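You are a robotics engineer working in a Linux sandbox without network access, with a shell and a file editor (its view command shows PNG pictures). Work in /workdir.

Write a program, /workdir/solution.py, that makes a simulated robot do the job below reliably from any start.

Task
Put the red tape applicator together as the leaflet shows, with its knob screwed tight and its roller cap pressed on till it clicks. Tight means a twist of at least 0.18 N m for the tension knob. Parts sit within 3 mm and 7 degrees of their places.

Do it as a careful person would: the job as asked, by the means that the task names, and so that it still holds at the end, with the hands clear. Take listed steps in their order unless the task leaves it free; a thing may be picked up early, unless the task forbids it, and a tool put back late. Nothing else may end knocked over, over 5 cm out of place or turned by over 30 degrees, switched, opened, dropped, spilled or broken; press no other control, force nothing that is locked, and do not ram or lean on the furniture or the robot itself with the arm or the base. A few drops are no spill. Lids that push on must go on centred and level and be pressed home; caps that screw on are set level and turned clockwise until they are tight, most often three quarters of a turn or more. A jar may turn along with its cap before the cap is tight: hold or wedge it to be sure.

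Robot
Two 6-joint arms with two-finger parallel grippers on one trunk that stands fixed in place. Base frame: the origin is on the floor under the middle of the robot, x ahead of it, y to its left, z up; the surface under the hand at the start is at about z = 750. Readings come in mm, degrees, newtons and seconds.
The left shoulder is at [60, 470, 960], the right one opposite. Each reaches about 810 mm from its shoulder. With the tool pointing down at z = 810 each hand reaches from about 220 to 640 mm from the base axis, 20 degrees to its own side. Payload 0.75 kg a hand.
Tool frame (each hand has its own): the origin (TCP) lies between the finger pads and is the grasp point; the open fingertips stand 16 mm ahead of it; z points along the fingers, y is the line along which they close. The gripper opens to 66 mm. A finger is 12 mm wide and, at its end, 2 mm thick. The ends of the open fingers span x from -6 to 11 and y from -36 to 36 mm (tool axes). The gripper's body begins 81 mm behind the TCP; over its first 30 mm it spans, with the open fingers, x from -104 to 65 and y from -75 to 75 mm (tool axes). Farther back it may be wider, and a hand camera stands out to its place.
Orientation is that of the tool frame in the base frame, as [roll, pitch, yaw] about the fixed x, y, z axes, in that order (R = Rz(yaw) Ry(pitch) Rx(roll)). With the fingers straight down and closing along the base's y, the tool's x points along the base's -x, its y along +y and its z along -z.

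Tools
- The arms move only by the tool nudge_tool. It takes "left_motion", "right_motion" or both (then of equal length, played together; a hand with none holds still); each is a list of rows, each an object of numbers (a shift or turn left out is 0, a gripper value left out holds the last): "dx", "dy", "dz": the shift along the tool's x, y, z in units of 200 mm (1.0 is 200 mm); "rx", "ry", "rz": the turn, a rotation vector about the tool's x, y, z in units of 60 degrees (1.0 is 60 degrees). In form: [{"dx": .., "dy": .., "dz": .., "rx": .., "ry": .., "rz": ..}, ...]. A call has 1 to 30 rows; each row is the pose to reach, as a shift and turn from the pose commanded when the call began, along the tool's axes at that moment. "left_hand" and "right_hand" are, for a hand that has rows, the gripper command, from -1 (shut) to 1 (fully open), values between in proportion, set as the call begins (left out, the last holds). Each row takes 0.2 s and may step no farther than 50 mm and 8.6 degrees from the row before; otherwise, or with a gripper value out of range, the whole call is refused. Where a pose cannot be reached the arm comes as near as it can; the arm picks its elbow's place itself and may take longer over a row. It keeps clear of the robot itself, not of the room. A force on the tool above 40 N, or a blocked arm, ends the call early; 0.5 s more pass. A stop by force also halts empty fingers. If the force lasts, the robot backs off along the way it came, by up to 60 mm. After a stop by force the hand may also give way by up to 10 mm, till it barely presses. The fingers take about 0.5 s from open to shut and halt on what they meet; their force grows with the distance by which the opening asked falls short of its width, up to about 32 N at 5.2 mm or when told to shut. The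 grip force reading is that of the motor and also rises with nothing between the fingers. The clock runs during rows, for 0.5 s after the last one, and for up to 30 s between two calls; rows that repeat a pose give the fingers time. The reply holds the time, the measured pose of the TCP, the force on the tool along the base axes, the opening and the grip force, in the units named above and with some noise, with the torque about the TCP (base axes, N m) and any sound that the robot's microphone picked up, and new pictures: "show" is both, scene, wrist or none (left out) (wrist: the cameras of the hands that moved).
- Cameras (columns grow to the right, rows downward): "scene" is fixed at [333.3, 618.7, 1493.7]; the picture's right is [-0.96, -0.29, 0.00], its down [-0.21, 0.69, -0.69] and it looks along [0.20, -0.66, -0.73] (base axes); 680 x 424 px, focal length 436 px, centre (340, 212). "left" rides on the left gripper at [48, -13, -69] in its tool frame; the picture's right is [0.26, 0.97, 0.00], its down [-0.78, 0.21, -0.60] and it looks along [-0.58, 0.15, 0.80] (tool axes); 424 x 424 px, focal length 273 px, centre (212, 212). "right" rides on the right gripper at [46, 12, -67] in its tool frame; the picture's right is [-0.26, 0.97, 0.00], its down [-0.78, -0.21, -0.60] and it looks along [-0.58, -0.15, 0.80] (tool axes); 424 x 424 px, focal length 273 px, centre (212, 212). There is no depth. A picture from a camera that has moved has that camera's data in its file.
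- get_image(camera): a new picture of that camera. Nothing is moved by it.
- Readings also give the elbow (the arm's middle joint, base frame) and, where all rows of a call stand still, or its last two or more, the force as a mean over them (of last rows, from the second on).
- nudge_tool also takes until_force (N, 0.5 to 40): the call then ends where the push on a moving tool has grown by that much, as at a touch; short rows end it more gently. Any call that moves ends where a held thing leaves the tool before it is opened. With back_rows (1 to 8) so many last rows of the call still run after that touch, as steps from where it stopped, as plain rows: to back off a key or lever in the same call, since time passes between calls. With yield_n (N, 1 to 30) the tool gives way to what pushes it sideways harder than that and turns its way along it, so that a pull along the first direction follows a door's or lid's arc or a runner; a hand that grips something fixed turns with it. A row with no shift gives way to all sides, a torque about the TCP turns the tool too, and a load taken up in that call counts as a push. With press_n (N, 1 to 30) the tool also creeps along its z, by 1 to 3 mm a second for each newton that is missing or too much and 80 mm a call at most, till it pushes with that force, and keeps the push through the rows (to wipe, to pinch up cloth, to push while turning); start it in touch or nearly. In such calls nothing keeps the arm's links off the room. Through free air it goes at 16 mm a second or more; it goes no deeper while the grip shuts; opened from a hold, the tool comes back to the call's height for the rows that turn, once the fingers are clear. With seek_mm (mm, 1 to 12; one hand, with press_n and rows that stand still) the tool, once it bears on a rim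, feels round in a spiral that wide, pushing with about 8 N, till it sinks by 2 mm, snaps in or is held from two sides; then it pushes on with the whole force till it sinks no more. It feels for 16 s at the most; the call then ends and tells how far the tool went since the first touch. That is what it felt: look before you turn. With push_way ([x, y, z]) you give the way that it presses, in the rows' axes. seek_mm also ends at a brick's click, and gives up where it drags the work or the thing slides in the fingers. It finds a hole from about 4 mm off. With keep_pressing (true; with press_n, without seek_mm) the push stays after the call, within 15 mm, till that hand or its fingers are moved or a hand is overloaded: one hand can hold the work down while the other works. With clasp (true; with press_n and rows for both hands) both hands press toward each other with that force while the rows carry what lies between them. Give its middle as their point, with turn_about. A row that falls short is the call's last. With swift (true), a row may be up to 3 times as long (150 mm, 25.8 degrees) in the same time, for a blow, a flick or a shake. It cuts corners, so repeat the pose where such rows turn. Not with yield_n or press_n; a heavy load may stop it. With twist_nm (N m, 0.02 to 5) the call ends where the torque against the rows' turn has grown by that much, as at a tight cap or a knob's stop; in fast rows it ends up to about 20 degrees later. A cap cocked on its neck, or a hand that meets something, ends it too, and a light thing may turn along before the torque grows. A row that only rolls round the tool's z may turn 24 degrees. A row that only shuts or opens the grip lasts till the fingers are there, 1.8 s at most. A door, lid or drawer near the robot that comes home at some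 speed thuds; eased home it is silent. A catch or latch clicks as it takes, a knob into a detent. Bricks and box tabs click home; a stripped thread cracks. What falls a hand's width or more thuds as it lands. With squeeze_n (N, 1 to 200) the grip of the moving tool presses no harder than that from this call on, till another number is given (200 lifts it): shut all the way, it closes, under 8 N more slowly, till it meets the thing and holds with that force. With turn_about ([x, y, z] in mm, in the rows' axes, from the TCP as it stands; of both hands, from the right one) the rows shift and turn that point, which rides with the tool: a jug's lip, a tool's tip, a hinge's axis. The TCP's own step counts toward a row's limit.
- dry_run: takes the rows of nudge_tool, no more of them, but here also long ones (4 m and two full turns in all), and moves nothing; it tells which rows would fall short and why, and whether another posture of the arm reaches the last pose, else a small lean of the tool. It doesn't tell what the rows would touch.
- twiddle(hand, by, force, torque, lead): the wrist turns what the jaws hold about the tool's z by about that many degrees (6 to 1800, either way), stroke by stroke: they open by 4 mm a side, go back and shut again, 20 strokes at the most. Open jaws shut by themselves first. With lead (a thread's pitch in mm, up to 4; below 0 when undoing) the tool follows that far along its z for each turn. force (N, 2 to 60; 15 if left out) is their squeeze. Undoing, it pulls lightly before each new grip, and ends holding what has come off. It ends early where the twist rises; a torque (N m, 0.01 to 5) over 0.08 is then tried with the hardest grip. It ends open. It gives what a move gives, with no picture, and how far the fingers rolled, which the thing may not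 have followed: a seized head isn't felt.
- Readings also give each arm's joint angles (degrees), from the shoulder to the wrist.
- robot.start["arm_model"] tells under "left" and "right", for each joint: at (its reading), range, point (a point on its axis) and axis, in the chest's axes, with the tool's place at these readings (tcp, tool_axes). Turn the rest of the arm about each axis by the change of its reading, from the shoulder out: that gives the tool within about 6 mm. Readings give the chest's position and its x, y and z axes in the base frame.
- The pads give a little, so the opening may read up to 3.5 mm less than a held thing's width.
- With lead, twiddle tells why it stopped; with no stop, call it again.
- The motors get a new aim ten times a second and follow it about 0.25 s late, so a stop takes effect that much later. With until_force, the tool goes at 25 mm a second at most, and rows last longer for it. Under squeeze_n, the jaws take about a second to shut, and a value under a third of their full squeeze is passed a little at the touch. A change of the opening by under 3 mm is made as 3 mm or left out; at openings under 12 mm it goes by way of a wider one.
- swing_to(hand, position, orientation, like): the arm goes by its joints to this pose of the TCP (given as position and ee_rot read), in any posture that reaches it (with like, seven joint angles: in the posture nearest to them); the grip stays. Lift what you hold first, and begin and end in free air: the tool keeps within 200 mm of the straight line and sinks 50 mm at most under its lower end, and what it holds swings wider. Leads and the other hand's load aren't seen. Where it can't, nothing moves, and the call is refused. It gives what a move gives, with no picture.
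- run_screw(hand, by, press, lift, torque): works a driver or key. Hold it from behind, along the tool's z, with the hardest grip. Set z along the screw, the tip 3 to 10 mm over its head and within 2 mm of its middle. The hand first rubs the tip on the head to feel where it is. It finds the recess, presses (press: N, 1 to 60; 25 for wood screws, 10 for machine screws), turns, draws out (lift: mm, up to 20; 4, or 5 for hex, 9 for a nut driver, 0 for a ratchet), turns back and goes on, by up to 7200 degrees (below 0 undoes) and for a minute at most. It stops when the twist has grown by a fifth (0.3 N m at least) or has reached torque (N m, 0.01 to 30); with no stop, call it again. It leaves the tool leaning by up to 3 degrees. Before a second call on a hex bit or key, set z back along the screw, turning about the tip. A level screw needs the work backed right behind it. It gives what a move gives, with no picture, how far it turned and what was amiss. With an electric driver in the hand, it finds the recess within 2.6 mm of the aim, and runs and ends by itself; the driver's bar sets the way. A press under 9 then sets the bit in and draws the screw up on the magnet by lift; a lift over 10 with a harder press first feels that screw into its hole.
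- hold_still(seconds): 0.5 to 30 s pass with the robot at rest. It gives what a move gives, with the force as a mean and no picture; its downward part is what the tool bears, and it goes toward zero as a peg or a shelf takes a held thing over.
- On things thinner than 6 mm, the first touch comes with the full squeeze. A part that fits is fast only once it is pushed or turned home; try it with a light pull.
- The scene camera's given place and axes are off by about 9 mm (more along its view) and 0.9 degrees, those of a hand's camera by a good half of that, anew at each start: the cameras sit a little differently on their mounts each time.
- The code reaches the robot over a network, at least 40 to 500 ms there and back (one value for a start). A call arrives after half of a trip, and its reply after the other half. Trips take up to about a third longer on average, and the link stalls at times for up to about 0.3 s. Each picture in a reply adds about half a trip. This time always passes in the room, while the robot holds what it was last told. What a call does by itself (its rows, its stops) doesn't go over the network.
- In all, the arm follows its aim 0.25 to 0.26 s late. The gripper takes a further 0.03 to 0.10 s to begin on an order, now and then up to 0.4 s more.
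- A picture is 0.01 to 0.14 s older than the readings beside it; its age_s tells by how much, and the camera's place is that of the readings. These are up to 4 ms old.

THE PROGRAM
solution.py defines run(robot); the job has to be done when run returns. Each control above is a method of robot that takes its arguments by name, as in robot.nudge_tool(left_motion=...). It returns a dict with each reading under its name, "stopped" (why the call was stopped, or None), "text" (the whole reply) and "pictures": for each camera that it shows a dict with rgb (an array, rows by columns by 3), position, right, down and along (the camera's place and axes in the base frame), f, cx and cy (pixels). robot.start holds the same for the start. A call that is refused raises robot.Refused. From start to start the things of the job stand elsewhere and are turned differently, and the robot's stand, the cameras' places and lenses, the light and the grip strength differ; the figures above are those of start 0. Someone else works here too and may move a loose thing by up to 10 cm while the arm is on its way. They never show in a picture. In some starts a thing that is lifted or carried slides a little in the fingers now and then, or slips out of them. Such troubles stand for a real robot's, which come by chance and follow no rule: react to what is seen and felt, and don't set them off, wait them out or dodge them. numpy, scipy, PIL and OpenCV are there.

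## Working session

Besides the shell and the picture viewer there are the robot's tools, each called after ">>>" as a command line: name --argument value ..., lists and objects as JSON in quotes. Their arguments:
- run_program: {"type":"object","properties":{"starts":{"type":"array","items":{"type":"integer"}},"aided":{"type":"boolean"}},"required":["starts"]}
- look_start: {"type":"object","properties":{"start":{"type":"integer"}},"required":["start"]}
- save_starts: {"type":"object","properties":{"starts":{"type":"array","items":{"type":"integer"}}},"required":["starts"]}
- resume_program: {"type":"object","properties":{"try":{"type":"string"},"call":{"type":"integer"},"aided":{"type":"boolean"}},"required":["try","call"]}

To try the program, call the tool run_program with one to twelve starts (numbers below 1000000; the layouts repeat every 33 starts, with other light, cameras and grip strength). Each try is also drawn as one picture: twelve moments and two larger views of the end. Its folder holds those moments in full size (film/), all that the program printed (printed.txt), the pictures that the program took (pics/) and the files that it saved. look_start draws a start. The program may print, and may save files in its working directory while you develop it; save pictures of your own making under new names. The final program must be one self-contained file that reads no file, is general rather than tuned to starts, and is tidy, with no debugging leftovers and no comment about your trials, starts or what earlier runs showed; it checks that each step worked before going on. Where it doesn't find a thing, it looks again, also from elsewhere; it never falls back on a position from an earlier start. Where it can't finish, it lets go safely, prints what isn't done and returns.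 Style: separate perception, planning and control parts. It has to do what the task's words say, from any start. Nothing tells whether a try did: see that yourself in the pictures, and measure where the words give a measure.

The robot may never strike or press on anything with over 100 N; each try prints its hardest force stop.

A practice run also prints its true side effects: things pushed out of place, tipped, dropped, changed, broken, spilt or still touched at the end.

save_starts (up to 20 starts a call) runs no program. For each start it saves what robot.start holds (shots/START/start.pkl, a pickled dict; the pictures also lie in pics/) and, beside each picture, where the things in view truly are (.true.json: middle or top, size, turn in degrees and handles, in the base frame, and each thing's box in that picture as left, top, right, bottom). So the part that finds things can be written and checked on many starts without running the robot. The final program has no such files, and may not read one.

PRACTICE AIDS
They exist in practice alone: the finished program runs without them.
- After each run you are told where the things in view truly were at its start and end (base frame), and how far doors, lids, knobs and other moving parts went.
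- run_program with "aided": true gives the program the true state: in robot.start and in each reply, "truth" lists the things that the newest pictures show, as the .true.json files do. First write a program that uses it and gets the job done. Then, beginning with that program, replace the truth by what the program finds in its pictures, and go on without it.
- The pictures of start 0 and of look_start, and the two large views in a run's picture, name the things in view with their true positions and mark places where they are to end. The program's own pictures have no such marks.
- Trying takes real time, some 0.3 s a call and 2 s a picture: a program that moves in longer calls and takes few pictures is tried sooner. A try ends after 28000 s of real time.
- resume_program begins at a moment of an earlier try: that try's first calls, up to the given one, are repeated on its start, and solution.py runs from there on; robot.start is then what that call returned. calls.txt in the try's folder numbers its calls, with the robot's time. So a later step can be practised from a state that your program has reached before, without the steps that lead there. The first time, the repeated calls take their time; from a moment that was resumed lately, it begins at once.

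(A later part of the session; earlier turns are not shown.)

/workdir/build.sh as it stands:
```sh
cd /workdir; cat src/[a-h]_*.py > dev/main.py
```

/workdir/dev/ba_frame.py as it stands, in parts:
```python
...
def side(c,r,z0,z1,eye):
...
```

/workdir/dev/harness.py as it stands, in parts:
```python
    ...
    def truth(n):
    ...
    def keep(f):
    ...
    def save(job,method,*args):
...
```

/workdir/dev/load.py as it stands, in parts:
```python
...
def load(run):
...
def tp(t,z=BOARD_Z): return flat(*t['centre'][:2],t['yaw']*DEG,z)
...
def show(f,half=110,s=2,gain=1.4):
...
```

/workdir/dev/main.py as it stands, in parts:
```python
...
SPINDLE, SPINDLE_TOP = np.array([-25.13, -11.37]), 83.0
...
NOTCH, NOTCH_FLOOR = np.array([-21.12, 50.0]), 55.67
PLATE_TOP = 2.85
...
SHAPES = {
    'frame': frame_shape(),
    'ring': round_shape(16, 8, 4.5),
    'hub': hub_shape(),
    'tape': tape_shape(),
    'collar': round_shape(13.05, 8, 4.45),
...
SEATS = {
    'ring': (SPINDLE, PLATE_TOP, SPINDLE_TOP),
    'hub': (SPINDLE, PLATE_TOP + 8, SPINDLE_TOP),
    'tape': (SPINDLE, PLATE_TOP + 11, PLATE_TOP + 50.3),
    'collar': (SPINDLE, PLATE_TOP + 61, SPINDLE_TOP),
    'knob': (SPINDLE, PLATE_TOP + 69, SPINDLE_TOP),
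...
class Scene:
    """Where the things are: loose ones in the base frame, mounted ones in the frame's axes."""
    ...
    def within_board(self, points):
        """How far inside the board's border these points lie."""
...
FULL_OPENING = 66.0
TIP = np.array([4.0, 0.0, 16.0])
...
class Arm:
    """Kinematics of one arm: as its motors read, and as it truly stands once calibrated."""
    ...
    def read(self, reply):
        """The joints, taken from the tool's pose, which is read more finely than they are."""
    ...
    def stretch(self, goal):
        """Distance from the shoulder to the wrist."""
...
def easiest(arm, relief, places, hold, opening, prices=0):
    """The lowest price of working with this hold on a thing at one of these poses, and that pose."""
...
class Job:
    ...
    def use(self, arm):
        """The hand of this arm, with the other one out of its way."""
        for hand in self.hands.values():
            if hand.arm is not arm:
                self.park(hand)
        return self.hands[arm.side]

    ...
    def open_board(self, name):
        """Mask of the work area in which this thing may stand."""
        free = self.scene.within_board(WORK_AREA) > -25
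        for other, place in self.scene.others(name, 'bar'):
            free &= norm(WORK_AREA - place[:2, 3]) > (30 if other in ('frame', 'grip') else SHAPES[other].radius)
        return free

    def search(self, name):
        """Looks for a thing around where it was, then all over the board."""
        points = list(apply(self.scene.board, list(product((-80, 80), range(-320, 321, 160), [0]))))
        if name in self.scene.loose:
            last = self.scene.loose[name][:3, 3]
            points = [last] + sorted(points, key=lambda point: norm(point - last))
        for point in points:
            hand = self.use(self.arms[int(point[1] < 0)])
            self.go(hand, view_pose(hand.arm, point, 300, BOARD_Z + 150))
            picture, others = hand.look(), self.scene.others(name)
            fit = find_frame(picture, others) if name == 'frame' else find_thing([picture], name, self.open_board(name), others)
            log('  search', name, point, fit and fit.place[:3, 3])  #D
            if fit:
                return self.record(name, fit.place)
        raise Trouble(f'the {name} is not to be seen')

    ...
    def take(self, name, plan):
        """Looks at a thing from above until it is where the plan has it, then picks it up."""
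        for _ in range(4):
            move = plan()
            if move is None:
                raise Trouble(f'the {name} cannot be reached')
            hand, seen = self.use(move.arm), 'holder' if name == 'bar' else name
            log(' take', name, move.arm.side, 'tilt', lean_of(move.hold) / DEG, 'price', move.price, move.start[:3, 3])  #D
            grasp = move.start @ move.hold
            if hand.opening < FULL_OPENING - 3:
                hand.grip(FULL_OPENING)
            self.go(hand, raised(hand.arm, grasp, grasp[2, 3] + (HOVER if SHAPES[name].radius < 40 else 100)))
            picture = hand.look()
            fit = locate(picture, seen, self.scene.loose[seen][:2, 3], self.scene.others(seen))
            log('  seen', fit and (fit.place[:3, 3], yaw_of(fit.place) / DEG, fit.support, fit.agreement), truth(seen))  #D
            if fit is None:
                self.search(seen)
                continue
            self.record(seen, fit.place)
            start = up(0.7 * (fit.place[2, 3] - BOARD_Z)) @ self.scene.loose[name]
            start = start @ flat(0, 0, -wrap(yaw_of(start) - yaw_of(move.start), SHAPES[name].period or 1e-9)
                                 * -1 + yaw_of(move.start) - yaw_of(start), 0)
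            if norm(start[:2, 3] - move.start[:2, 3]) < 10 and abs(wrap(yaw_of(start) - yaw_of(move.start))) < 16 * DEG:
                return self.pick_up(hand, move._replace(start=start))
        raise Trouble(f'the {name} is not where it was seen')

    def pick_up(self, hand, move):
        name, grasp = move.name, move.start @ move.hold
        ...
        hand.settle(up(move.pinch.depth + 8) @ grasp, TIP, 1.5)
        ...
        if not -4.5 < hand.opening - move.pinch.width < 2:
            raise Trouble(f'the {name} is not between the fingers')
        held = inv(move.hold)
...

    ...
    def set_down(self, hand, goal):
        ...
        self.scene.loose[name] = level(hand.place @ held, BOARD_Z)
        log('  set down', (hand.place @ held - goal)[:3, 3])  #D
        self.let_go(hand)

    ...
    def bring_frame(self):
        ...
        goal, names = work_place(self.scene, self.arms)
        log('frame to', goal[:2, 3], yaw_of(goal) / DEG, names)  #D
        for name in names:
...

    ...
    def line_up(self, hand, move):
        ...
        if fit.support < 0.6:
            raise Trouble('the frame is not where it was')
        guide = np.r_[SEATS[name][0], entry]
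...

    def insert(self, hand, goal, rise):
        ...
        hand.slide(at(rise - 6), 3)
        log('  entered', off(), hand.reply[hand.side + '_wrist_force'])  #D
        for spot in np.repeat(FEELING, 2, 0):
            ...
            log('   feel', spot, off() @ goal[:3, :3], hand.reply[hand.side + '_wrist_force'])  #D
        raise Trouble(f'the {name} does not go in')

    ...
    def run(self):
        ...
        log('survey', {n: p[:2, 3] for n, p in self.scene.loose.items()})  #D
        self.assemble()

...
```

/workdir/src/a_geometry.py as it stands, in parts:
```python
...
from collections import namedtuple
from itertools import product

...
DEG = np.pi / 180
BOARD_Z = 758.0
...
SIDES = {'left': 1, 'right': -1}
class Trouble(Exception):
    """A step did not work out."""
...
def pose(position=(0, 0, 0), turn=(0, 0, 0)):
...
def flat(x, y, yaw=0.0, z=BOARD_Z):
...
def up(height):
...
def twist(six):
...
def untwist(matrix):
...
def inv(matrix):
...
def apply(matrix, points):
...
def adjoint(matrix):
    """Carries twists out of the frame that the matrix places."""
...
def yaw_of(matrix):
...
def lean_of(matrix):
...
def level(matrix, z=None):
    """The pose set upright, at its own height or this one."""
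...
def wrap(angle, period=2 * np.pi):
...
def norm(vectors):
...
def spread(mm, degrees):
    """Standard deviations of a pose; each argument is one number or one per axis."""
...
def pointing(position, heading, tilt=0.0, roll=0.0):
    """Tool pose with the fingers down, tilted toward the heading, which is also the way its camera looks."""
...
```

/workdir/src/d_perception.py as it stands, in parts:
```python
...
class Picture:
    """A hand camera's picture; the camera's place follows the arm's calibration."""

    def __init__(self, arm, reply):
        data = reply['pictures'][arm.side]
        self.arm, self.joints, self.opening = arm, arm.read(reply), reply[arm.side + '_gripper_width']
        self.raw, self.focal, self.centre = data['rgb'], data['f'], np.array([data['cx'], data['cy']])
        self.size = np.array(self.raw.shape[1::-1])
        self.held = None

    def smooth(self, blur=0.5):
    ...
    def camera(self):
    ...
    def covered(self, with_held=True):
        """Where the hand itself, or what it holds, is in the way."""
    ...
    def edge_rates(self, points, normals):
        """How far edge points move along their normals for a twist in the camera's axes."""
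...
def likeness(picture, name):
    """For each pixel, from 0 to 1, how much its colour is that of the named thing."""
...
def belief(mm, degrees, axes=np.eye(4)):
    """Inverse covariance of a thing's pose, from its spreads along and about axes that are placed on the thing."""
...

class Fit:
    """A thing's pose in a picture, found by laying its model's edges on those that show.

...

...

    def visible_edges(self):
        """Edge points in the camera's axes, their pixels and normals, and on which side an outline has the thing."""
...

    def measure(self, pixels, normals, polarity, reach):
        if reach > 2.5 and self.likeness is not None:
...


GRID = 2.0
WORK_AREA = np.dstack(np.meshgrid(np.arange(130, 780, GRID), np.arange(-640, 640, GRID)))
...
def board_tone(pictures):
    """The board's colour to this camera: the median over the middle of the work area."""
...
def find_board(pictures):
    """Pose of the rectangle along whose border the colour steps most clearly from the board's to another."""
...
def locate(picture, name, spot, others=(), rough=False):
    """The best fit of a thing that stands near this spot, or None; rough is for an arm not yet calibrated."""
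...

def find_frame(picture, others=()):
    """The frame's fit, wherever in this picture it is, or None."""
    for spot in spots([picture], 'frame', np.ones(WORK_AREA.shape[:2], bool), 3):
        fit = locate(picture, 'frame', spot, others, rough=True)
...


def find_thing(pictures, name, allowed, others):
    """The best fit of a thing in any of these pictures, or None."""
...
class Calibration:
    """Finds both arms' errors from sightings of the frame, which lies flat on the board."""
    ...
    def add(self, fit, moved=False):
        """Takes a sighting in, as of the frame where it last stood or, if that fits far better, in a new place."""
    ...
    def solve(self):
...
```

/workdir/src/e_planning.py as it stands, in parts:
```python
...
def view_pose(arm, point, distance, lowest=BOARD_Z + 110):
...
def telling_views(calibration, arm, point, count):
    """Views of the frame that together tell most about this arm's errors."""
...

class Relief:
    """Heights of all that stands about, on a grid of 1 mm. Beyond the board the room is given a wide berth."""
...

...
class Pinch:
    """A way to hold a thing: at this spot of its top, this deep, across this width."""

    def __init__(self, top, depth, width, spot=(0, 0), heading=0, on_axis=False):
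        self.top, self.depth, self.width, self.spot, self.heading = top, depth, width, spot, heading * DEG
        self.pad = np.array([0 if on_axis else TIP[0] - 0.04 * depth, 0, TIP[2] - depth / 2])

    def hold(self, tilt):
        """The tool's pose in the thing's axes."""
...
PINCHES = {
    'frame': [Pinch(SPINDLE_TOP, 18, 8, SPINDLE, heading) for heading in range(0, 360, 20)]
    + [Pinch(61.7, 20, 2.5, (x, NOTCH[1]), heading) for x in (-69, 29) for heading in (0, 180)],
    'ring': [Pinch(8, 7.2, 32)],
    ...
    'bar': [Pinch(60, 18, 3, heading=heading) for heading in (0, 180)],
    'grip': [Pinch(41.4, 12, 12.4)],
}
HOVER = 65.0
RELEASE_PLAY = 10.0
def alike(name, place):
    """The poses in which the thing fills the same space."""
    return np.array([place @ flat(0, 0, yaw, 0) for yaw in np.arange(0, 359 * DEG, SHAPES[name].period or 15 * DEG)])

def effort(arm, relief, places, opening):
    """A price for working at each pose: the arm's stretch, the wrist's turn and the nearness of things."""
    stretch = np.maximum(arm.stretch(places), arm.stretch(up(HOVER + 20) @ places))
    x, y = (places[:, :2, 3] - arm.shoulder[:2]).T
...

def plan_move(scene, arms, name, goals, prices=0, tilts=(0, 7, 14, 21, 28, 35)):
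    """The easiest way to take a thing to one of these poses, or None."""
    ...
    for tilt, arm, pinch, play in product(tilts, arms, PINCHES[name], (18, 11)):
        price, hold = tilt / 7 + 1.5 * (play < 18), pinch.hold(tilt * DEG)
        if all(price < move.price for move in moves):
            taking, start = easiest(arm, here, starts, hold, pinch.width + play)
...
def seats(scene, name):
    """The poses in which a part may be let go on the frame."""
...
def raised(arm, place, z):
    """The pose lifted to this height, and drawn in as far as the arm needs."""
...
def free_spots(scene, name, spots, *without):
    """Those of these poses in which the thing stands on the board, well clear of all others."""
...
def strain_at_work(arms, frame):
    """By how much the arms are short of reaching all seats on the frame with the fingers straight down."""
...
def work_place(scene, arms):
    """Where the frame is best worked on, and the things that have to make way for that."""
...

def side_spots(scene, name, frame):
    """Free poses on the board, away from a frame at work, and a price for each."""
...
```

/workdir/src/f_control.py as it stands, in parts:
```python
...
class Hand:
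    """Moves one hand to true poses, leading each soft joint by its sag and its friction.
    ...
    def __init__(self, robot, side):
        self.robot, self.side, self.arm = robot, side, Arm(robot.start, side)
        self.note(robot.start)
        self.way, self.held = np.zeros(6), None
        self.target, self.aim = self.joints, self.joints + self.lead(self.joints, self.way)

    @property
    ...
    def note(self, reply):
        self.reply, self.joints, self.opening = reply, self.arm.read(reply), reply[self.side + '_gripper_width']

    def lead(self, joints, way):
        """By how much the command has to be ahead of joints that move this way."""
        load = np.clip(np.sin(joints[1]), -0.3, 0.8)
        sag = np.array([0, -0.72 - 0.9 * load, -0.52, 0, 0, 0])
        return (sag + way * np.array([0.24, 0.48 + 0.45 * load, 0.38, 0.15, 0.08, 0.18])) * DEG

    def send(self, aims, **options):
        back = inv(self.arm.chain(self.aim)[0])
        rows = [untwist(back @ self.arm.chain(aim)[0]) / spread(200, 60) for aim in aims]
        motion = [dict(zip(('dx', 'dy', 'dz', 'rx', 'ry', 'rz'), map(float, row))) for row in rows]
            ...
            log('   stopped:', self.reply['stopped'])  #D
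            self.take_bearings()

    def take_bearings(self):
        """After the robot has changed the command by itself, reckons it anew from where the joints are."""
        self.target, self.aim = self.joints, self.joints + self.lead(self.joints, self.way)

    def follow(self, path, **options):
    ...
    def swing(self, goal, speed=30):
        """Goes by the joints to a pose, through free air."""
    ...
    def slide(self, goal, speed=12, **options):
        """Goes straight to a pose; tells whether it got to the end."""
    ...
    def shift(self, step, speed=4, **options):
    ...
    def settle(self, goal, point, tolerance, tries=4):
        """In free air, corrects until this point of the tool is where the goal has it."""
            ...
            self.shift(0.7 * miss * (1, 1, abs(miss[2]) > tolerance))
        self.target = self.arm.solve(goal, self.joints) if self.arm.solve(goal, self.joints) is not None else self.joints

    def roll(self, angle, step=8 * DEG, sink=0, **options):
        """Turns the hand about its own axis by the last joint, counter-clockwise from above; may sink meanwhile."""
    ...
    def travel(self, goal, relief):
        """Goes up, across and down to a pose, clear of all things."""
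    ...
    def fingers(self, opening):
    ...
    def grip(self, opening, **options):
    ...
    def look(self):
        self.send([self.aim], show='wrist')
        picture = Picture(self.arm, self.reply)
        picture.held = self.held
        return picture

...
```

```bash
cd /workdir; python3 - <<'E'
import pickle
L=pickle.load(open('runs/014_start3/log.pkl','rb')); print([ (i,r['heard']) for i,(n,k,r) in enumerate(L) if 'heard' in r])
p='/workdir/src/d_perception.py'; s=open(p).read()
a=s.index("class Fit:"); b=s.index("    def visible_edges(self):"); c=s.index("    def measure(self"); d=s.index("GRID = 2.0")
vis=s[b:c]
s=s[:a]+'''class Sight:
    """How a thing at a given pose shows in a picture, where the hand and other things may hide it."""

    def __init__(self, picture, name, place, others=(), in_hand=False):
        self.picture, self.name, self.shape, self.place, self.others = picture, name, SHAPES[name], place, others
        self.camera, self.covered = picture.camera(), picture.covered(not in_hand)

'''+vis+'''    def rates(self, points, normals):
        return self.picture.edge_rates(points, normals) @ adjoint(inv(self.camera) @ self.place)

    def doubt(self, point, prior):
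        """How uncertain a fit would leave this point of the thing."""
        points, _, normals, polarity = self.visible_edges()
        rate, carry = self.rates(points, normals), adjoint(pose(-np.asarray(point)))[:3]
        information = rate.T * np.where(polarity != 0, 0.5, 0.2) @ rate
        return np.sqrt(np.trace(carry @ np.linalg.inv(information + prior) @ carry.T))


class Fit(Sight):
    """A thing's pose in a picture, found by laying its model's edges on those that show.

    place: the pose; information: its inverse covariance in the thing's axes, from the picture alone;
    count: the outline's points in view; support: the share of them that lie on an edge of the picture;
    agreement: that share of all edge points.
    """

    def __init__(self, picture, name, guess, prior, others=(), coarse=(8, 6, 4, 3), in_hand=False):
        super().__init__(picture, name, guess, others, in_hand)
        self.guess, self.count, self.support, self.agreement, self.information = guess, 0, 0.0, 0.0, np.zeros((6, 6))
        self.colour, self.likeness = picture.smooth(), likeness(picture, name) if coarse and name != 'bar' else None
        for reach in tuple(coarse) + (2.5, 2, 1.5, 1.5, 1.2):
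            points, pixels, normals, polarity = self.visible_edges()
            if len(points) < 8:
                return
            offset, found = self.measure(pixels, normals, polarity, reach)
            rate = self.rates(points, normals)
            weight = found / (1 + ((2 if reach > 2.5 else 4) * offset / reach) ** 2) / (0.4 * reach) ** 2
            self.information = rate.T * weight @ rate
            pull = rate.T @ (weight * offset) + prior @ untwist(inv(self.place) @ guess)
            self.place = self.place @ twist(np.linalg.solve(self.information + prior, pull))
        close = found & (np.abs(offset) < 0.7)
        self.count, self.agreement = int((polarity != 0).sum()), close.mean()
        self.support = close[polarity != 0].sum() / max(self.count, 1)

'''+s[c:d]+'''def best_fit(picture, name, guesses, prior, others=(), in_hand=False):
    """The best of the fits from these guesses, each tried with and without a search by colour."""
    fits = []
    for guess, coarse in product(guesses, ((8, 6, 4, 3), ())):
        if not any(min(fit.support, fit.agreement) > 0.85 for fit in fits):
            fits.append(Fit(picture, name, guess, prior, others, coarse, in_hand))
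    return max(fits, key=lambda fit: fit.support + fit.agreement)


'''+s[d:]
s=s.replace('''    def __init__(self, arm, reply):
        data''','''    def __init__(self, arm, reply, held=None):
        data''').replace('''        self.size = np.array(self.raw.shape[1::-1])
        self.held = None
''','''        self.size, self.held = np.array(self.raw.shape[1::-1]), held

    def foreseen(self, joints, opening, held):
        """This camera's geometry with the hand in another state."""
        other = copy(self)
        other.joints, other.opening, other.held = joints, opening, held
        return other
''')
s=s.replace('''def find_frame(picture, others=()):
    """The frame's fit, wherever in this picture it is, or None."""
''','''def find_frame(picture, others=(), guess=None):
    """The frame's fit, at the guess or wherever else in this picture it is, or None."""
    if guess is not None:
        fit = Fit(picture, 'frame', guess, belief(6, 2), others, (12, 8, 6, 4, 3))
        if fit.count > 50 and min(fit.support, fit.agreement) > 0.72:
            return fit
''')
open(p,'w').write(s)

p='/workdir/src/e_planning.py'; s=open(p).read()
s=s.replace('''class Relief:''','''def clearest_view(picture, places, opening, held, scene, name, point):
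    """Of these tool poses, the one whose picture will place this point of a thing best; earlier ones are preferred."""
    options, place, prior = [], scene.places()[name], belief(3, (0.6, 0.6, 2))
    for rank, tool in enumerate(places):
        joints = picture.arm.solve(tool)
        if joints is not None:
            sight = Sight(picture.foreseen(joints, opening, held), name, place, scene.others(name))
            options.append((sight.doubt(point, prior) + 0.01 * rank, tool))
    if not options:
        raise Trouble(f'no view of the {name} can be reached')
    return min(options, key=lambda option: option[0])[1]


def poses_around(arm, tool, z):
    """Poses turned like this one, about it at this height or more, the nearest first."""
    ahead = np.r_[-tool[:2, 0] / norm(tool[:2, 0]), 0]
    steps = sorted(product((0, 25, 50, -25), (0, 35, -35), (0, 45)), key=norm)
    return [raised(arm, pose(x * ahead + y * np.cross((0, 0, 1), ahead)) @ tool, z + rise) for x, y, rise in steps]


class Relief:''')
s=s.replace("on_axis=False):","on_axis=False, by=None):").replace("heading * DEG\n        self.pad","heading * DEG\n        self.by = by\n        self.pad")
s=s.replace('''across this width."""''','''across this width, maybe by a part on it."""''')
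s=s.replace('''[Pinch(SPINDLE_TOP, 18, 8, SPINDLE, heading) for heading in range(0, 360, 20)]
    + [Pinch(61.7, 20, 2.5, (x, NOTCH[1]), heading) for x in (-69, 29) for heading in (0, 180)],''','''[Pinch(top, depth, width, SPINDLE, heading, by=by) for heading in range(0, 360, 20) for top, depth, width, by in
              ((SPINDLE_TOP, 18, 8, None), (SPINDLE_TOP, 9, 8, 'hub'), (PLATE_TOP + 85, 11, 31, 'knob'))],''')
s=s.replace("'grip': [Pinch(41.4, 12, 12.4)],","'grip': [Pinch(41.4, 12, 12.4)] + [Pinch(41.4, 8, 12.4, (x, 0)) for x in (-27, 27)],")
s=s.replace("tilts=(0, 7, 14, 21, 28, 35)):","tilts=range(0, 43, 7)):")
s=s.replace('''price, hold = tilt / 7 + 1.5 * (play < 18), pinch.hold(tilt * DEG)
        if all(price < move.price for move in moves):''','''price, hold = tilt / 7 + 1.5 * (play < 18) + 4 * (pinch.depth in (8, 9)), pinch.hold(tilt * DEG)
        if pinch.by in (None, *scene.mounted) and all(price < move.price for move in moves):''')
open(p,'w').write(s)

p='/workdir/src/f_control.py'; s=open(p).read()
s=s.replace('''        self.note(robot.start)
        self.way, self.held = np.zeros(6), None
''','''        self.way, self.held, self.pinch, self.sounds = np.zeros(6), None, None, []
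        self.note(robot.start)
        self.picture = Picture(self.arm, robot.start)
''')
s=s.replace('''reply[self.side + '_gripper_width']

    def lead''','''reply[self.side + '_gripper_width']
        self.torque = reply[self.side + '_torque'][2]
        if reply.get('heard'):
            log('   heard', reply['heard'])  #D
            self.sounds.append(str(reply['heard']))

    def holds(self):
        """Whether the fingers still stand as wide as what they took."""
        return self.held is not None and -2.5 < self.opening - self.pinch.width < 2 and self.opening > 0.6

    def lead''')
s=s.replace('''        picture = Picture(self.arm, self.reply)
        picture.held = self.held
        return picture''','''        self.picture = Picture(self.arm, self.reply, self.held)
        return self.picture''')
s=s.replace('''            self.take_bearings()

    def take_bearings(self):
        """After the robot has changed the command by itself, reckons it anew from where the joints are."""
        self.target, self.aim = self.joints, self.joints + self.lead(self.joints, self.way)
''','''            self.target, self.aim = self.joints, self.joints + self.lead(self.joints, self.way)
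''')
s=s.replace('''        self.target = self.arm.solve(goal, self.joints) if self.arm.solve(goal, self.joints) is not None else self.joints
''','''        joints = self.arm.solve(goal, self.joints)
        self.target = self.joints if joints is None else joints
''')
open(p,'w').write(s)
E
sed -i 's/^from itertools import product/from copy import copy\nfrom itertools import product/' src/a_geometry.py
cat > src/g_job.py <<'E'


# ---------------------------------------------------------------- the job

LOOSE_THINGS = ('ring', 'cap', 'grip', 'tape', 'hub', 'holder', 'roller', 'knob', 'collar')
FEELING = [(0, 0), (0, 2), (0, -2), (1, -2), (1, 2), (-1, 2), (-1, -2), (2, -2.5), (2, 2.5), (-2, 2.5), (-2, -2.5)]
PITCH, FREE_TURNS, STROKE_END = 1.25, 5.4, 135 * DEG
TIGHTENING_TORQUE = 0.33


class Job:
    def __init__(self, robot):
        self.hands = {side: Hand(robot, side) for side in SIDES}
        self.arms = [hand.arm for hand in self.hands.values()]
        self.scene, self.calibration = Scene(), Calibration(self.arms)

    # Moving about

    def go(self, hand, goal):
        if self.scene.board is None:
            hand.swing(goal)
        else:
            hand.travel(goal, Relief(self.scene))

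    def park(self, hand):
        rest = pointing((290, 420 * SIDES[hand.side], 1010), 0)
        if norm(hand.place[:3, 3] - rest[:3, 3]) > 40:
            self.go(hand, rest)

    def use(self, arm):
        """The hand of this arm, with the other one out of its way."""
        for hand in self.hands.values():
            if hand.arm is not arm:
                self.park(hand)
        return self.hands[arm.side]

    # Looking

    def survey(self):
        pictures = []
        for arm in self.arms:
            hand = self.use(arm)
            own = [hand.picture]
            for x, y in ((260, 60), (520, 60), (540, 230), (500, 400), (250, 410), (250, 240)):
                self.go(hand, view_pose(arm, np.array([x, y * SIDES[arm.side], BOARD_Z]), 330, BOARD_Z + 170))
                own.append(hand.look())
            arm.mount = max(map(fit_mount, own), key=lambda fit: fit[1])[0]
            pictures += own[1:]
        for fit in filter(None, map(find_frame, pictures)):
            self.calibration.add(fit)
        self.calibrate(4)
        for arm in self.arms:
            arm.board_tone = board_tone([picture for picture in pictures if picture.arm is arm])
        self.scene.board = find_board(pictures)
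        for name in LOOSE_THINGS:
            fit = find_thing(pictures, name, self.open_board(name), self.scene.others(name))
            if fit:
                self.record(name, fit.place)
        for name in LOOSE_THINGS:
            if name not in self.scene.loose:
                self.search(name)

    def calibrate(self, views):
        for arm in self.arms[::-1]:
            hand = self.use(arm)
            for place in telling_views(self.calibration, arm, self.calibration.stands[-1][:3, 3] + (0, 0, 20), views):
                self.go(hand, place)
                fit = find_frame(hand.look(), self.scene.others('frame'), self.calibration.stands[-1])
                log('  cal', arm.side, fit and (fit.count, fit.support, fit.agreement), len(self.calibration.stands))  #D
                if fit:
                    self.calibration.add(fit)
        self.scene.loose['frame'] = self.calibration.stands[-1]

    def record(self, name, place):
        self.scene.loose[name] = level(place, BOARD_Z)
        if name == 'holder' and 'bar' not in self.scene.mounted:
            self.scene.loose['bar'] = flat(*place[:2, 3], wrap(yaw_of(place) + 90 * DEG, np.pi) - 90 * DEG, BOARD_Z + 3)

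    def open_board(self, name):
        """Mask of the work area in which this thing may stand."""
        free = self.scene.within_board(WORK_AREA) > -25
        for other, place in self.scene.others(name, 'bar'):
            free &= norm(WORK_AREA - place[:2, 3]) > (30 if other in ('frame', 'grip') else SHAPES[other].radius)
        return free

    def search(self, name):
        """Looks for a thing around where it was, then all over the board."""
        points = list(apply(self.scene.board, list(product((-80, 80), range(-320, 321, 160), [0]))))
        if name in self.scene.loose:
            last = self.scene.loose[name][:3, 3]
            points = [last] + sorted(points, key=lambda point: norm(point - last))
        for point in points:
            hand = self.use(self.arms[int(point[1] < 0)])
            self.go(hand, view_pose(hand.arm, point, 300, BOARD_Z + 150))
            picture, others = hand.look(), self.scene.others(name)
            if name == 'frame':
                fit = find_frame(picture, self.scene.others(name), self.scene.loose[name])
            else:
                fit = find_thing([picture], name, self.open_board(name), others)
            log('  search', name, point, fit and fit.place[:3, 3])  #D
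            if fit:
                self.record(name, fit.place)
                return fit
        raise Trouble(f'the {name} is not to be seen')

    def sight_frame(self, picture, point):
        """The frame's pose, level and true to this picture at this point of it; None if it isn't where it was."""
        fit = best_fit(picture, 'frame', [self.scene.loose['frame']], belief((3, 3, 1), (0.3, 0.3, 2)),
                       self.scene.others('frame'))
        log('  frame', fit.place[:3, 3], untwist(fit.place)[3:] / DEG, fit.count, fit.support, fit.agreement, truth('frame'))  #D
        keep(fit)  #D
        if fit.count < 20 or min(fit.support, fit.agreement) < 0.6:
            return None
        frame = level(fit.place)
        frame[:3, 3] += apply(fit.place, point) - apply(frame, point)
        self.record('frame', frame)
        return frame

    def check_hold(self, hand, picture):
        """Finds how the held thing sits between the fingers."""
        name, held = hand.held
        if not hand.holds():
            raise Trouble(f'the {name} has slipped out of the fingers')
        prior = belief((1.5, 0.3, 1.5), (0.7, 2, 1), inv(held) @ pose(hand.pinch.pad))
        fit = best_fit(picture, name, [picture.tool() @ held], prior, in_hand=True)
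        found = inv(picture.tool()) @ fit.place
        log('  in hand', untwist(found @ inv(held))[3:] / DEG, found[:3, 3] - held[:3, 3], fit.count, fit.support, fit.agreement, hand.opening)  #D
        keep(fit)  #D
        if fit.support + fit.agreement > 1.3:
            hand.held = picture.held = (name, found)

    # Handling

    def take(self, name, plan):
        """Looks at a thing from above until it is where the plan has it, then picks it up."""
        for _ in range(4):
            move = plan()
            if move is None:
                raise Trouble(f'the {name} cannot be reached')
            hand, seen = self.use(move.arm), 'holder' if name == 'bar' else name
            log(' take', name, move.arm.side, 'tilt', lean_of(move.hold) / DEG, 'price', move.price, move.start[:3, 3])  #D
            grasp = move.start @ move.hold
            if hand.opening < FULL_OPENING - 3:
                hand.grip(FULL_OPENING)
            self.go(hand, raised(hand.arm, grasp, grasp[2, 3] + (HOVER if SHAPES[name].radius < 40 else 100)))
            fit = locate(hand.look(), seen, self.scene.loose[seen][:2, 3], self.scene.others(seen))
            log('  seen', fit and (fit.place[:3, 3], yaw_of(fit.place) / DEG, fit.support, fit.agreement), truth(seen))  #D
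            if fit is None:
                self.search(seen)
                continue
            self.record(seen, fit.place)
            place, period = self.scene.loose[name], SHAPES[name].period
            turn = wrap(yaw_of(place) - yaw_of(move.start), period) if period else 0
            if norm(place[:2, 3] - move.start[:2, 3]) < 10 and abs(turn) < 16 * DEG:
                start = flat(*place[:2, 3], yaw_of(move.start) + turn, place[2, 3] + 0.7 * (fit.place[2, 3] - BOARD_Z))
                self.pick_up(hand, move._replace(start=start))
                return hand, move
        raise Trouble(f'the {name} is not where it was seen')

    def pick_up(self, hand, move):
        name, grasp = move.name, move.start @ move.hold
        above = up(move.pinch.depth + 8) @ grasp
        hand.slide(above, 20, **hand.fingers(move.opening))
        hand.settle(above, TIP, 1.5)
        hand.slide(grasp, 8)
        hand.settle(grasp, TIP, 0.9, 2)
        hand.grip(0)
        log('  gripped', hand.place[:3, 3] - grasp[:3, 3], hand.opening)  #D
        held = inv(move.hold)
        held[:3, 3] += (inv(hand.place) @ move.start - held)[:3, 3] * (1, 0, 1)
        hand.held, hand.pinch = (name, held), move.pinch
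        if not hand.holds():
            raise Trouble(f'the {name} is not between the fingers')
        del self.scene.loose[name]
        hand.slide(up(25) @ grasp, 8)
        self.check_hold(hand, hand.look())

    def set_down(self, hand, goal):
        name, held = hand.held
        self.go(hand, up(12) @ goal @ inv(held))
        hand.settle(up(12) @ goal @ inv(held), held[:3, 3], 1.5)
        hand.slide(up(-2) @ goal @ inv(held), 4)
        self.record(name, hand.place @ held)
        log('  set down', (hand.place @ held - goal)[:3, 3])  #D
        self.let_go(hand)

    def let_go(self, hand):
        hand.grip(max(hand.pinch.width + RELEASE_PLAY, 13))
        hand.held = None
        hand.slide(raised(hand.arm, hand.place, hand.place[2, 3] + hand.pinch.depth + 25), 12)
        hand.grip(FULL_OPENING)

    def set_aside(self, name, frame):
        spots, prices = side_spots(self.scene, name, frame)
        hand, move = self.take(name, lambda: plan_move(self.scene, self.arms, name, spots, prices))
        self.set_down(hand, move.goal)

    def bring_frame(self):
        goal, names = work_place(self.scene, self.arms)
        log('frame to', goal[:2, 3], yaw_of(goal) / DEG, names)  #D
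        for name in names:
            self.set_aside(name, goal)
        hand, _ = self.take('frame', lambda: plan_move(self.scene, self.arms, 'frame', goal[None]))
        self.set_down(hand, goal)
        fit = self.search('frame')
        if not self.scene.mounted:
            self.calibration.add(fit, moved=True)
            self.calibrate(2)

    def fetch(self, name):
        def plan():
            return plan_move(self.scene, self.arms, name, seats(self.scene, name), 0, (0,) if name == 'knob' else TILTS)
        if plan() is None:
            self.set_aside(name, self.scene.loose['frame'])
        return self.take(name, plan)

    # Mounting

    def line_up(self, hand, seat):
        """Brings the held part over its seat, by a fresh look at both; gives the pose that it is to have."""
        name, held = hand.held
        guide = np.r_[SEATS[name][0], SEATS[name][2]]
        over = self.scene.loose['frame'] @ seat @ inv(held)
        places = poses_around(hand.arm, over, over[2, 3] - seat[2, 3] + 105)
        self.go(hand, clearest_view(hand.picture, places, hand.opening, hand.held, self.scene, 'frame', guide))
        self.check_hold(hand, hand.look())
        frame = self.sight_frame(hand.picture, guide)
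        if frame is None:
            raise Trouble('the frame is not where it was')
        hand.slide(raised(hand.arm, frame @ seat @ inv(hand.held[1]), over[2, 3] - seat[2, 3] + 97), 15)
        return frame @ seat

    def insert(self, hand, goal, rise):
        """Lowers the held part into its guide, feeling about if it bears on the rim; gives the goal as felt."""
        name, held = hand.held
        entry, tool = goal[:3, 3] + (0, 0, rise), up(rise) @ goal @ inv(held)
        for height, speed, tolerance in ((9, 10, 1.5), (4, 4, 0.6)):
            hand.slide(up(height) @ tool, speed)
            hand.settle(up(height) @ tool, held[:3, 3], tolerance)
        hand.slide(up(-6) @ tool, 3)
        for spot in np.repeat(FEELING, 2, 0):
            miss = (hand.place @ held)[:3, 3] - entry
            log('   feel', spot, miss @ goal[:3, :3], hand.reply[hand.side + '_wrist_force'])  #D
            if miss[2] < -2.2:
                return pose(miss * (1, 1, 0)) @ goal
            hand.shift((goal[:3, :3] @ (*spot, 0) - miss) * (1, 1, 0), 1.5)
        raise Trouble(f'the {name} does not go in')

    def lower(self, hand, goal):
        name, held = hand.held
        hand.slide(up(-2) @ goal @ inv(held), 8)
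        log('  seated', (hand.place @ held - goal)[:3, 3], hand.reply[hand.side + '_wrist_force'])  #D

    def press_cap(self, hand, goal):
        held = hand.held[1]
        for _ in range(10):
            if any('snap' in sound for sound in hand.sounds):
                return
            miss = (hand.place @ held - goal)[:3, 3]
            hand.shift((*-0.5 * miss[:2], -3))
            log('  press', miss, hand.reply[hand.side + '_wrist_force'])  #D
        raise Trouble('the cap does not click')

    def screw(self, hand):
        """Runs the knob down in long strokes, then tightens it in short steps; a push keeps the frame from turning."""
        turns, drags = 0, []
        for _ in range(14):
            start, room = hand.joints[5], hand.target[5] + STROKE_END
            angle = min(room, (FREE_TURNS - turns) * 2 * np.pi)
            if angle > 10 * DEG and hand.roll(-angle, 12 * DEG, PITCH * angle / (2 * np.pi), twist_nm=0.15):
                drags.append(hand.torque)
                log('   turn', turns, hand.joints[5] / DEG, hand.torque, (hand.place @ hand.held[1])[:3, 3], hand.reply[hand.side + '_wrist_force'])  #D
            elif self.tighten(hand, np.median(drags or [0.2])):
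                return
            turns += (start - hand.joints[5]) / (2 * np.pi)
            self.regrip(hand, turns)
        raise Trouble('the knob does not get tight')

    def tighten(self, hand, drag):
        hand.shift((0, 0, -5))
        twists, pushes = [0], 0
        while hand.target[5] > -STROKE_END - (25 * DEG if twists[-1] > 0.1 else 0):
            seated = twists[-1] > 0.1
            pushes += seated
            hand.roll((-3 if seated else -8) * DEG, 4 * DEG, 0.8 * (seated and pushes < 12))
            twists.append(hand.torque - drag)
            log('   tight', hand.joints[5] / DEG, twists[-1], (hand.place @ hand.held[1])[:3, 3], hand.reply[hand.side + '_wrist_force'])  #D
            if np.mean(twists[-2:]) > TIGHTENING_TORQUE:
                return True
        return False

    def regrip(self, hand, turns):
        """Lets go of the knob, turns back and takes it again where it is seen."""
        knob = level(hand.place @ hand.held[1], BOARD_Z + SEATS['knob'][1] + max(0, 6 - turns) * PITCH)
        hold, hand.held = hand.pinch.hold(0), None
        hand.grip(FULL_OPENING)
        back = (STROKE_END - hand.joints[5]) // (30 * DEG) * 30 * DEG
        hand.slide(pose((knob @ hold - hand.place)[:3, 3]) @ hand.place, 5)
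        hand.roll(back, 20 * DEG)
        knob = knob @ flat(0, 0, back, 0)
        fit = best_fit(hand.look(), 'knob', [knob], belief((4, 4, 1), (0.5, 0.5, 6)))
        log('   knob', fit.place[:3, 3] - knob[:3, 3], wrap(yaw_of(fit.place) - yaw_of(knob)) / DEG, fit.support, fit.agreement, truth('knob'), truth('frame'))  #D
        if fit.support < 0.5:
            raise Trouble('the knob is not where it was')
        grasp = level(fit.place) @ hold
        hand.slide(grasp, 5, **hand.fingers(42))
        hand.settle(grasp, (0, 0, 10), 0.8)
        hand.grip(0)
        hand.held = ('knob', inv(hold))
        if not hand.holds():
            raise Trouble('the knob is not between the fingers')
        hand.shift((0, 0, -4))

    def inspect(self, hand, name):
        """Looks at a part just mounted; tells how far it is from its seat."""
        guide = np.r_[SEATS[name][0], SEATS[name][2]]
        places = poses_around(hand.arm, hand.place, BOARD_Z + 150)
        self.go(hand, clearest_view(hand.picture, places, hand.opening, None, self.scene, 'frame', guide))
        picture = hand.look()
        frame = self.sight_frame(picture, guide)
        if frame is None:
            fit = self.search('frame')
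            picture, frame = fit.picture, fit.place
        seat = frame @ self.scene.mounted[name]
        fit = best_fit(picture, name, [seat], belief((2, 2, 3), (2, 2, 5)), self.scene.others(name))
        keep(fit)  #D
        log('  after', untwist(inv(seat) @ fit.place) / spread(1, 1), fit.count, fit.support, fit.agreement, truth(name), truth('frame'))  #D

    def mount(self, name):
        log('MOUNT', name)  #D
        hand, move = self.fetch(name)
        self.put_on(hand, inv(self.scene.loose['frame']) @ move.goal)

    def put_on(self, hand, seat):
        save(self, 'put_on', hand, seat)  #D
        name = hand.held[0]
        goal = self.line_up(hand, seat)
        hand.sounds.clear()
        goal = self.insert(hand, goal, SEATS[name][2] - seat[2, 3])
        if name == 'knob':
            self.screw(hand)
        elif name == 'cap':
            self.press_cap(hand, goal)
        else:
            self.lower(hand, goal)
        self.scene.mounted[name] = level(seat, SEATS[name][1])
        self.let_go(hand)
        self.inspect(hand, name)

    def run(self):
        self.survey()
        log('survey', {n: p[:2, 3] for n, p in self.scene.loose.items()})  #D
        self.assemble()

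    def assemble(self):
        save(self, 'assemble')  #D
        if not self.scene.mounted and strain_at_work(self.arms, self.scene.loose['frame']) > 0:
            self.bring_frame()
        for name in SEATS:
            if name not in self.scene.mounted:
                save(self, 'assemble')  #D
                self.mount(name)
        for hand in self.hands.values():
            self.park(hand)
E
sed -i 's/tilts=range(0, 43, 7)):/tilts=TILTS):/; s/^HOVER = 65.0/HOVER = 65.0\nTILTS = range(0, 43, 7)/' src/e_planning.py
cat > dev/t8.py <<'E'
# planner on the true layouts
from load import *
import json, rec
for k in range(33):
    st=pickle.load(open(f'/workdir/shots/{k}/start.pkl','rb')); arms=[Arm(st,s) for s in SIDES]; T={}
    for c in ('scene','left','right'):
        d=json.load(open(f'/workdir/shots/{k}/pics/000_{c}.true.json')); d=d if isinstance(d,list) else d['things']
        T.update({rec.NAMES[t['name']]:t for t in d if t['name'] in rec.NAMES})
    S=Scene(); b=T.pop('board'); S.board=flat(*b['centre'][:2],(b['yaw']+90)*DEG)
    S.loose={n:tp(t,BOARD_Z+3*(n=='bar')) for n,t in T.items()}
    if 'holder' not in S.loose: S.loose['holder']=S.board@flat(60,-235,-90*DEG,0)
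    t0=time.time(); o=[]
    say=lambda n,m: o.append('%s:%s'%(n[:2],'NONE' if m is None else '%s%d/%.0f'%(m.arm.side[0],round(lean_of(m.hold)/DEG),m.price)))
    def aside(n,W):
        m=plan_move(S,arms,n,*side_spots(S,n,W)); say(n.upper(),m)
        if m: S.loose[n]=m.goal
    W,names=work_place(S,arms)
    for n in names: aside(n,W)
    say('fr',plan_move(S,arms,'frame',W[None])); S.loose['frame']=W
    for n in SEATS:
        if n not in S.loose: continue
        pl=lambda: plan_move(S,arms,n,seats(S,n),0,(0,) if n=='knob' else TILTS)
        if pl() is None: aside(n,W)
        m=pl()
        if m is None or m.price>(6 if n=='grip' else 3): say(n,m)
        S.loose.pop(n); S.mounted[n]=flat(*SEATS[n][0],0,SEATS[n][1])
    print(k,W[:2,3].astype(int),round(yaw_of(W)/DEG),'%.0f'%strain_at_work(arms,W),' '.join(o))
E
sh build.sh; cd dev; OMP_NUM_THREADS=1 python3 t8.py
```

```text
[(368, 'snap')]
0 [390  10] -90 -16 RI:l0/0 CO:l7/3 fr:NONE hu:l14/4 KN:l7/5
1 [320  30] -90 -39 fr:l21/6
2 [380 -10] -90 -10 KN:l14/4 fr:r14/2
3 [380   0] -90 -19 fr:l0/0 KN:l21/8
4 [380   0] -105 -16 fr:l35/7
5 [320  10] -90 -40 fr:r28/9
6 [340 -20] -120 -10 CA:r0/1 fr:l28/6
7 [370 -10] -90 -16 KN:l0/1 fr:r28/9
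8 [390  10] -105 -18 RI:l7/3 HU:r7/26 KN:l0/1 fr:NONE hu:r14/3
9 [320   0] -90 -40 KN:l0/1 fr:l0/0
10 [400  20] -120 -10 fr:l7/5
11 [320 -40] -90 -15 CA:r0/0 fr:r14/4
12 [390  10] -120 -10 KN:l7/2 fr:NONE ro:r35/6
13 [350 -20] -90 -18 HU:l0/1 fr:r0/2 ri:l28/5 co:l42/6 KN:r42/9
14 [390  10] -105 -19 RI:l7/2 fr:l28/5 CA:NONE ca:NONE ba:r14/4
15 [400  10] -90 -10 fr:l28/6 ro:r21/3 gr:r28/6
16 [350 -20] -90 -18 RI:l0/1 KN:l14/4 fr:r42/6
17 [320 -40] -90 -15 CO:l0/1 fr:r0/1
18 [320 -40] -120 -10 KN:l0/1 fr:r21/4
19 [320 -30] -90 -24 GR:r0/1 fr:l0/0 ri:l21/3 ca:r14/3
20 [380   0] -90 -19 fr:l7/2 ca:r7/4
21 [390  20] -120 -10 KN:l0/0 fr:NONE ri:l21/4
22 [380  50] -120 -10 CO:l0/1 fr:l0/0
23 [350 -20] -90 -18 fr:l14/5 ro:r21/4
24 [350 -10] -90 -27 fr:r0/2 co:l42/6 KN:l21/5
25 [320 -40] -90 -15 fr:l0/1 gr:r42/10
26 [350  40] -90 -14 KN:l0/1 fr:l28/5
27 [390  10] -90 -16 KN:l7/2 fr:l21/4
28 [380   0] -120 -10 CO:l0/0 RO:r0/0 fr:l35/6 hu:l21/3 gr:r35/11
29 [400  20] -120 -10 RI:l0/1 fr:r28/4 hu:l28/6
30 [340 -30] -105 -13 fr:l7/4 ro:r28/5
31 [340  60] -120 -10 KN:l0/1 fr:l14/3
32 [330 -30] -90 -19 CA:r0/1 fr:l7/6 ro:r21/4
```

```bash
cd /workdir/dev; cat > t10.py <<'E'
exec(open('t8.py').read().split('for k in range')[0])
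def scene(k):
    st=pickle.load(open(f'/workdir/shots/{k}/start.pkl','rb')); arms=[Arm(st,s) for s in SIDES]; T={}
    for c in ('scene','left','right'):
        d=json.load(open(f'/workdir/shots/{k}/pics/000_{c}.true.json')); d=d if isinstance(d,list) else d['things']
        T.update({rec.NAMES[t['name']]:t for t in d if t['name'] in rec.NAMES})
    S=Scene(); b=T.pop('board'); S.board=flat(*b['centre'][:2],(b['yaw']+90)*DEG)
    S.loose={n:tp(t,BOARD_Z+3*(n=='bar')) for n,t in T.items()}
    return S,arms
if __name__=='__main__':
  for k in (0,8,12,21):
    S,arms=scene(k); F=S.loose['frame']; print(k,F[:2,3],yaw_of(F)/DEG); W,names=work_place(S,arms)
    for n in names: S.loose.pop(n)
    here,there=Relief(S),Relief(S,'frame')
    for arm in arms:
      for tilt in (21,28,35,42):
        a=[easiest(arm,here,F[None],p.hold(tilt*DEG),26)[0] for p in PINCHES['frame'][::3]]
        b=[easiest(arm,there,W[None],p.hold(tilt*DEG),18)[0] for p in PINCHES['frame'][::3]]
        f=lambda v:''.join('.' if x==np.inf else str(min(9,int(x))) for x in v)
        if min(a)<np.inf: print('  ',arm.side,tilt,f(a),f(b))
  S,arms=scene(14); c=S.loose['cap']; print({n:(p[:2,3]-c[:2,3],round(yaw_of(p)/DEG)) for n,p in S.loose.items() if norm(p[:2,3]-c[:2,3])<130},c[:2,3],S.board[:2,3])
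E
python3 t10.py
```

```text
0 [590. -32.] 76.0
   right 28 ................1. ....20000002......
   right 35 ...............101 ....10000002......
   right 42 1.............1000 ....10000001......
8 [617. -57.] 60.99999999999999
   right 35 1..............200 .....1000000......
   right 42 0..............100 .....0000000......
12 [558.  52.] 87.0
   left 35 ..........1001.... 000000002........1
   left 42 ..........0000.... 000000002........1
   right 42 ...............11. ......0000001.....
21 [606.  42.] 121.99999999999999
   left 42 ..........1....... 000000001........1
{'bar': (array([-79., -68.]), -90), 'cap': (array([0., 0.]), 151), 'holder': (array([-77., -68.]), -90)} [642. -87.] [505.  80.]
```

```bash
cd /workdir; python3 - <<'E'
p='/workdir/src/e_planning.py'; s=open(p).read()
s=s.replace("SHAPES[name].period or 15 * DEG","SHAPES[name].period or 10 * DEG").replace("TILTS = range(0, 43, 7)","TILTS = range(0, 50, 7)")
s=s.replace("arm.stretch(up(HOVER + 20) @ places)","arm.stretch(up(40) @ places)")
s=s.replace('''def side_spots(''','''def frame_stops(scene, goal):
    """Free poses for the frame on its way to a goal, and a price for each."""
    spots = np.array([flat(x, y, yaw * DEG) for x in goal[0, 3] + np.arange(-60, 121, 20)
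                      for y in goal[1, 3] + np.arange(-90, 91, 30) for yaw in range(0, 360, 30)])
    spots = free_spots(scene, 'frame', spots, *scene.mounted)
    prices = [norm(spot[:2, 3] - goal[:2, 3]) / 15 + abs(wrap(yaw_of(spot) - yaw_of(goal))) for spot in spots]
    best = np.argsort(prices)[:120]
    return spots[best], np.array(prices)[best]


def side_spots(''')
open(p,'w').write(s)
p='/workdir/src/g_job.py'; s=open(p).read()
s=s.replace('''        hand, _ = self.take('frame', lambda: plan_move(self.scene, self.arms, 'frame', goal[None]))
''','''        for _ in range(2):
            if plan_move(self.scene, self.arms, 'frame', goal[None]) is None:
                hand, move = self.take('frame', lambda: plan_move(self.scene, self.arms, 'frame', *frame_stops(self.scene, goal)))
                self.set_down(hand, move.goal)
        hand, _ = self.take('frame', lambda: plan_move(self.scene, self.arms, 'frame', goal[None]))
''')
open(p,'w').write(s)
p='/workdir/dev/t8.py'; s=open(p).read()
s=s.replace("    say('fr',","""    for _ in range(2):
        if plan_move(S,arms,'frame',W[None]) is None:
            m=plan_move(S,arms,'frame',*frame_stops(S,W)); say('FR',m)
            if m: S.loose['frame']=m.goal
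    say('fr',""").replace("for k in range(33)","for k in (0,8,12,13,14,21,24,25)")
open(p,'w').write(s)
E
sh build.sh; cd dev; time OMP_NUM_THREADS=1 python3 t8.py
```

```text
0 [390  10] -90 -16 RI:l0/0 CO:l7/3 FR:r35/10 fr:l14/7 hu:l14/3 KN:l7/4
8 [390  10] -105 -18 RI:l7/3 HU:r7/26 KN:l0/1 FR:r35/10 fr:l14/6
12 [390  10] -120 -10 KN:l7/2 FR:l35/9 fr:l14/6 ro:r35/6
13 [350 -20] -90 -18 HU:l0/1 fr:r0/1 ri:l28/5 co:l42/6 KN:r42/9
14 [390  10] -105 -19 RI:l0/2 fr:l28/4 CA:NONE ca:NONE ba:r14/4
21 [390  20] -120 -10 KN:l0/0 FR:l42/12 fr:l14/2 ri:l21/4
24 [350 -10] -90 -27 fr:r0/1 co:l42/6 KN:l21/5
25 [320 -40] -90 -15 fr:l0/0 gr:r42/9
real	0m16.812s
user	0m15.875s
sys	0m0.923s
```

>>> run_program --starts '[0]' --aided true

```text
start 0: the program ran to its end; ended at 254 s after 97 calls; force stops 0; side effects: none; picture: runs/016_start0/film.png
truly, at the start (base frame, mm): applicator frame middle [590.0, -32.0, 799.0], turned 76.0 degrees; brake ring middle [393.0, 70.0, 762.0], turned 36.0 degrees; tape hub middle [611.0, 203.0, 784.0], turned -32.0 degrees; parcel tape middle [393.0, 282.0, 782.0], turned 0.0 degrees; pressure collar middle [440.0, 15.0, 762.0], turned -73.0 degrees; press roller middle [423.0, -209.0, 785.0], turned -177.0 degrees; tear bar middle [563.0, -255.0, 792.0], turned -90.0 degrees; palm grip middle [610.0, -175.0, 779.0], turned -130.0 degrees; tension knob middle [485.0, 65.0, 766.0], turned 125.0 degrees; roller cap middle [567.0, -332.0, 765.0], turned 1.0 degrees; applicator board middle [505.0, -20.0, 754.0], turned -90.0 degrees; slotted holder middle [565.0, -255.0, 768.0], turned -90.0 degrees
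truly, at the end (base frame, mm): applicator frame middle [590.0, -32.0, 799.0], turned 76.0 degrees; brake ring middle [401.0, 137.0, 762.0], turned 46.0 degrees; tape hub middle [611.0, 203.0, 784.0], turned -32.0 degrees; parcel tape middle [393.0, 282.0, 782.0], turned 0.0 degrees; pressure collar middle [443.0, 177.0, 762.0], turned -62.0 degrees; press roller middle [423.0, -209.0, 785.0], turned -177.0 degrees; palm grip middle [610.0, -175.0, 779.0], turned -130.0 degrees; tension knob middle [485.0, 65.0, 766.0], turned 125.0 degrees; applicator board middle [505.0, -20.0, 754.0], turned -90.0 degrees; slotted holder middle [565.0, -255.0, 768.0], turned -90.0 degrees; applicator leaflet middle [855.0, 91.0, 883.0], turned -92.0 degrees; flat cup carton first short base flap middle [864.0, -271.0, 786.0], turned to 0.1 degrees (shut 90.0, open 0.0); flat sock carton first short base flap middle [868.0, -258.0, 780.0], turned to 0.0 degrees (shut 90.0, open 0.0); used tissue carton first short base flap middle [892.0, -257.0, 818.0], turned to -8.8 degrees (shut 90.0, open 0.0); flat tea carton first short base flap middle [868.0, -273.0, 774.0], turned to 0.1 degrees (shut 90.0, open 0.0); flat biscuit carton first short base flap middle [880.0, -270.0, 792.0], turned to 0.1 degrees (shut 90.0, open 0.0)
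truly, parts that move: flat cup carton first short base flap turns from 90 (shut) to 0 (open) degrees: 0.1 at the start, 0.1 to 0.1 on the way, 0.1 at the end; flat cup carton second long base flap turns from 90 (shut) to 0 (open) degrees: 0 at the start, 0 to 0 on the way, 0 at the end; used tissue carton first short base flap turns from 90 (shut) to 0 (open) degrees: -8.8 at the start, -8.8 to -8.8 on the way, -8.8 at the end; flat biscuit carton first short base flap turns from 90 (shut) to 0 (open) degrees: 0.1 at the start, 0.1 to 0.1 on the way, 0.1 at the end; flat sock carton first long base flap turns from 90 (shut) to 0 (open) degrees: 0 at the start, 0 to 0 on the way, 0 at the end; used tissue carton first long base flap turns from 90 (shut) to 0 (open) degrees: -9.8 at the start, -9.8 to -9.8 on the way, -9.8 at the end; flat biscuit carton first long base flap turns from 90 (shut) to 0 (open) degrees: 0 at the start, 0 to 0 on the way, 0 at the end; flat cup carton first long base flap turns from 90 (shut) to 0 (open) degrees: 0 at the start, 0 to 0 on the way, 0 at the end
```

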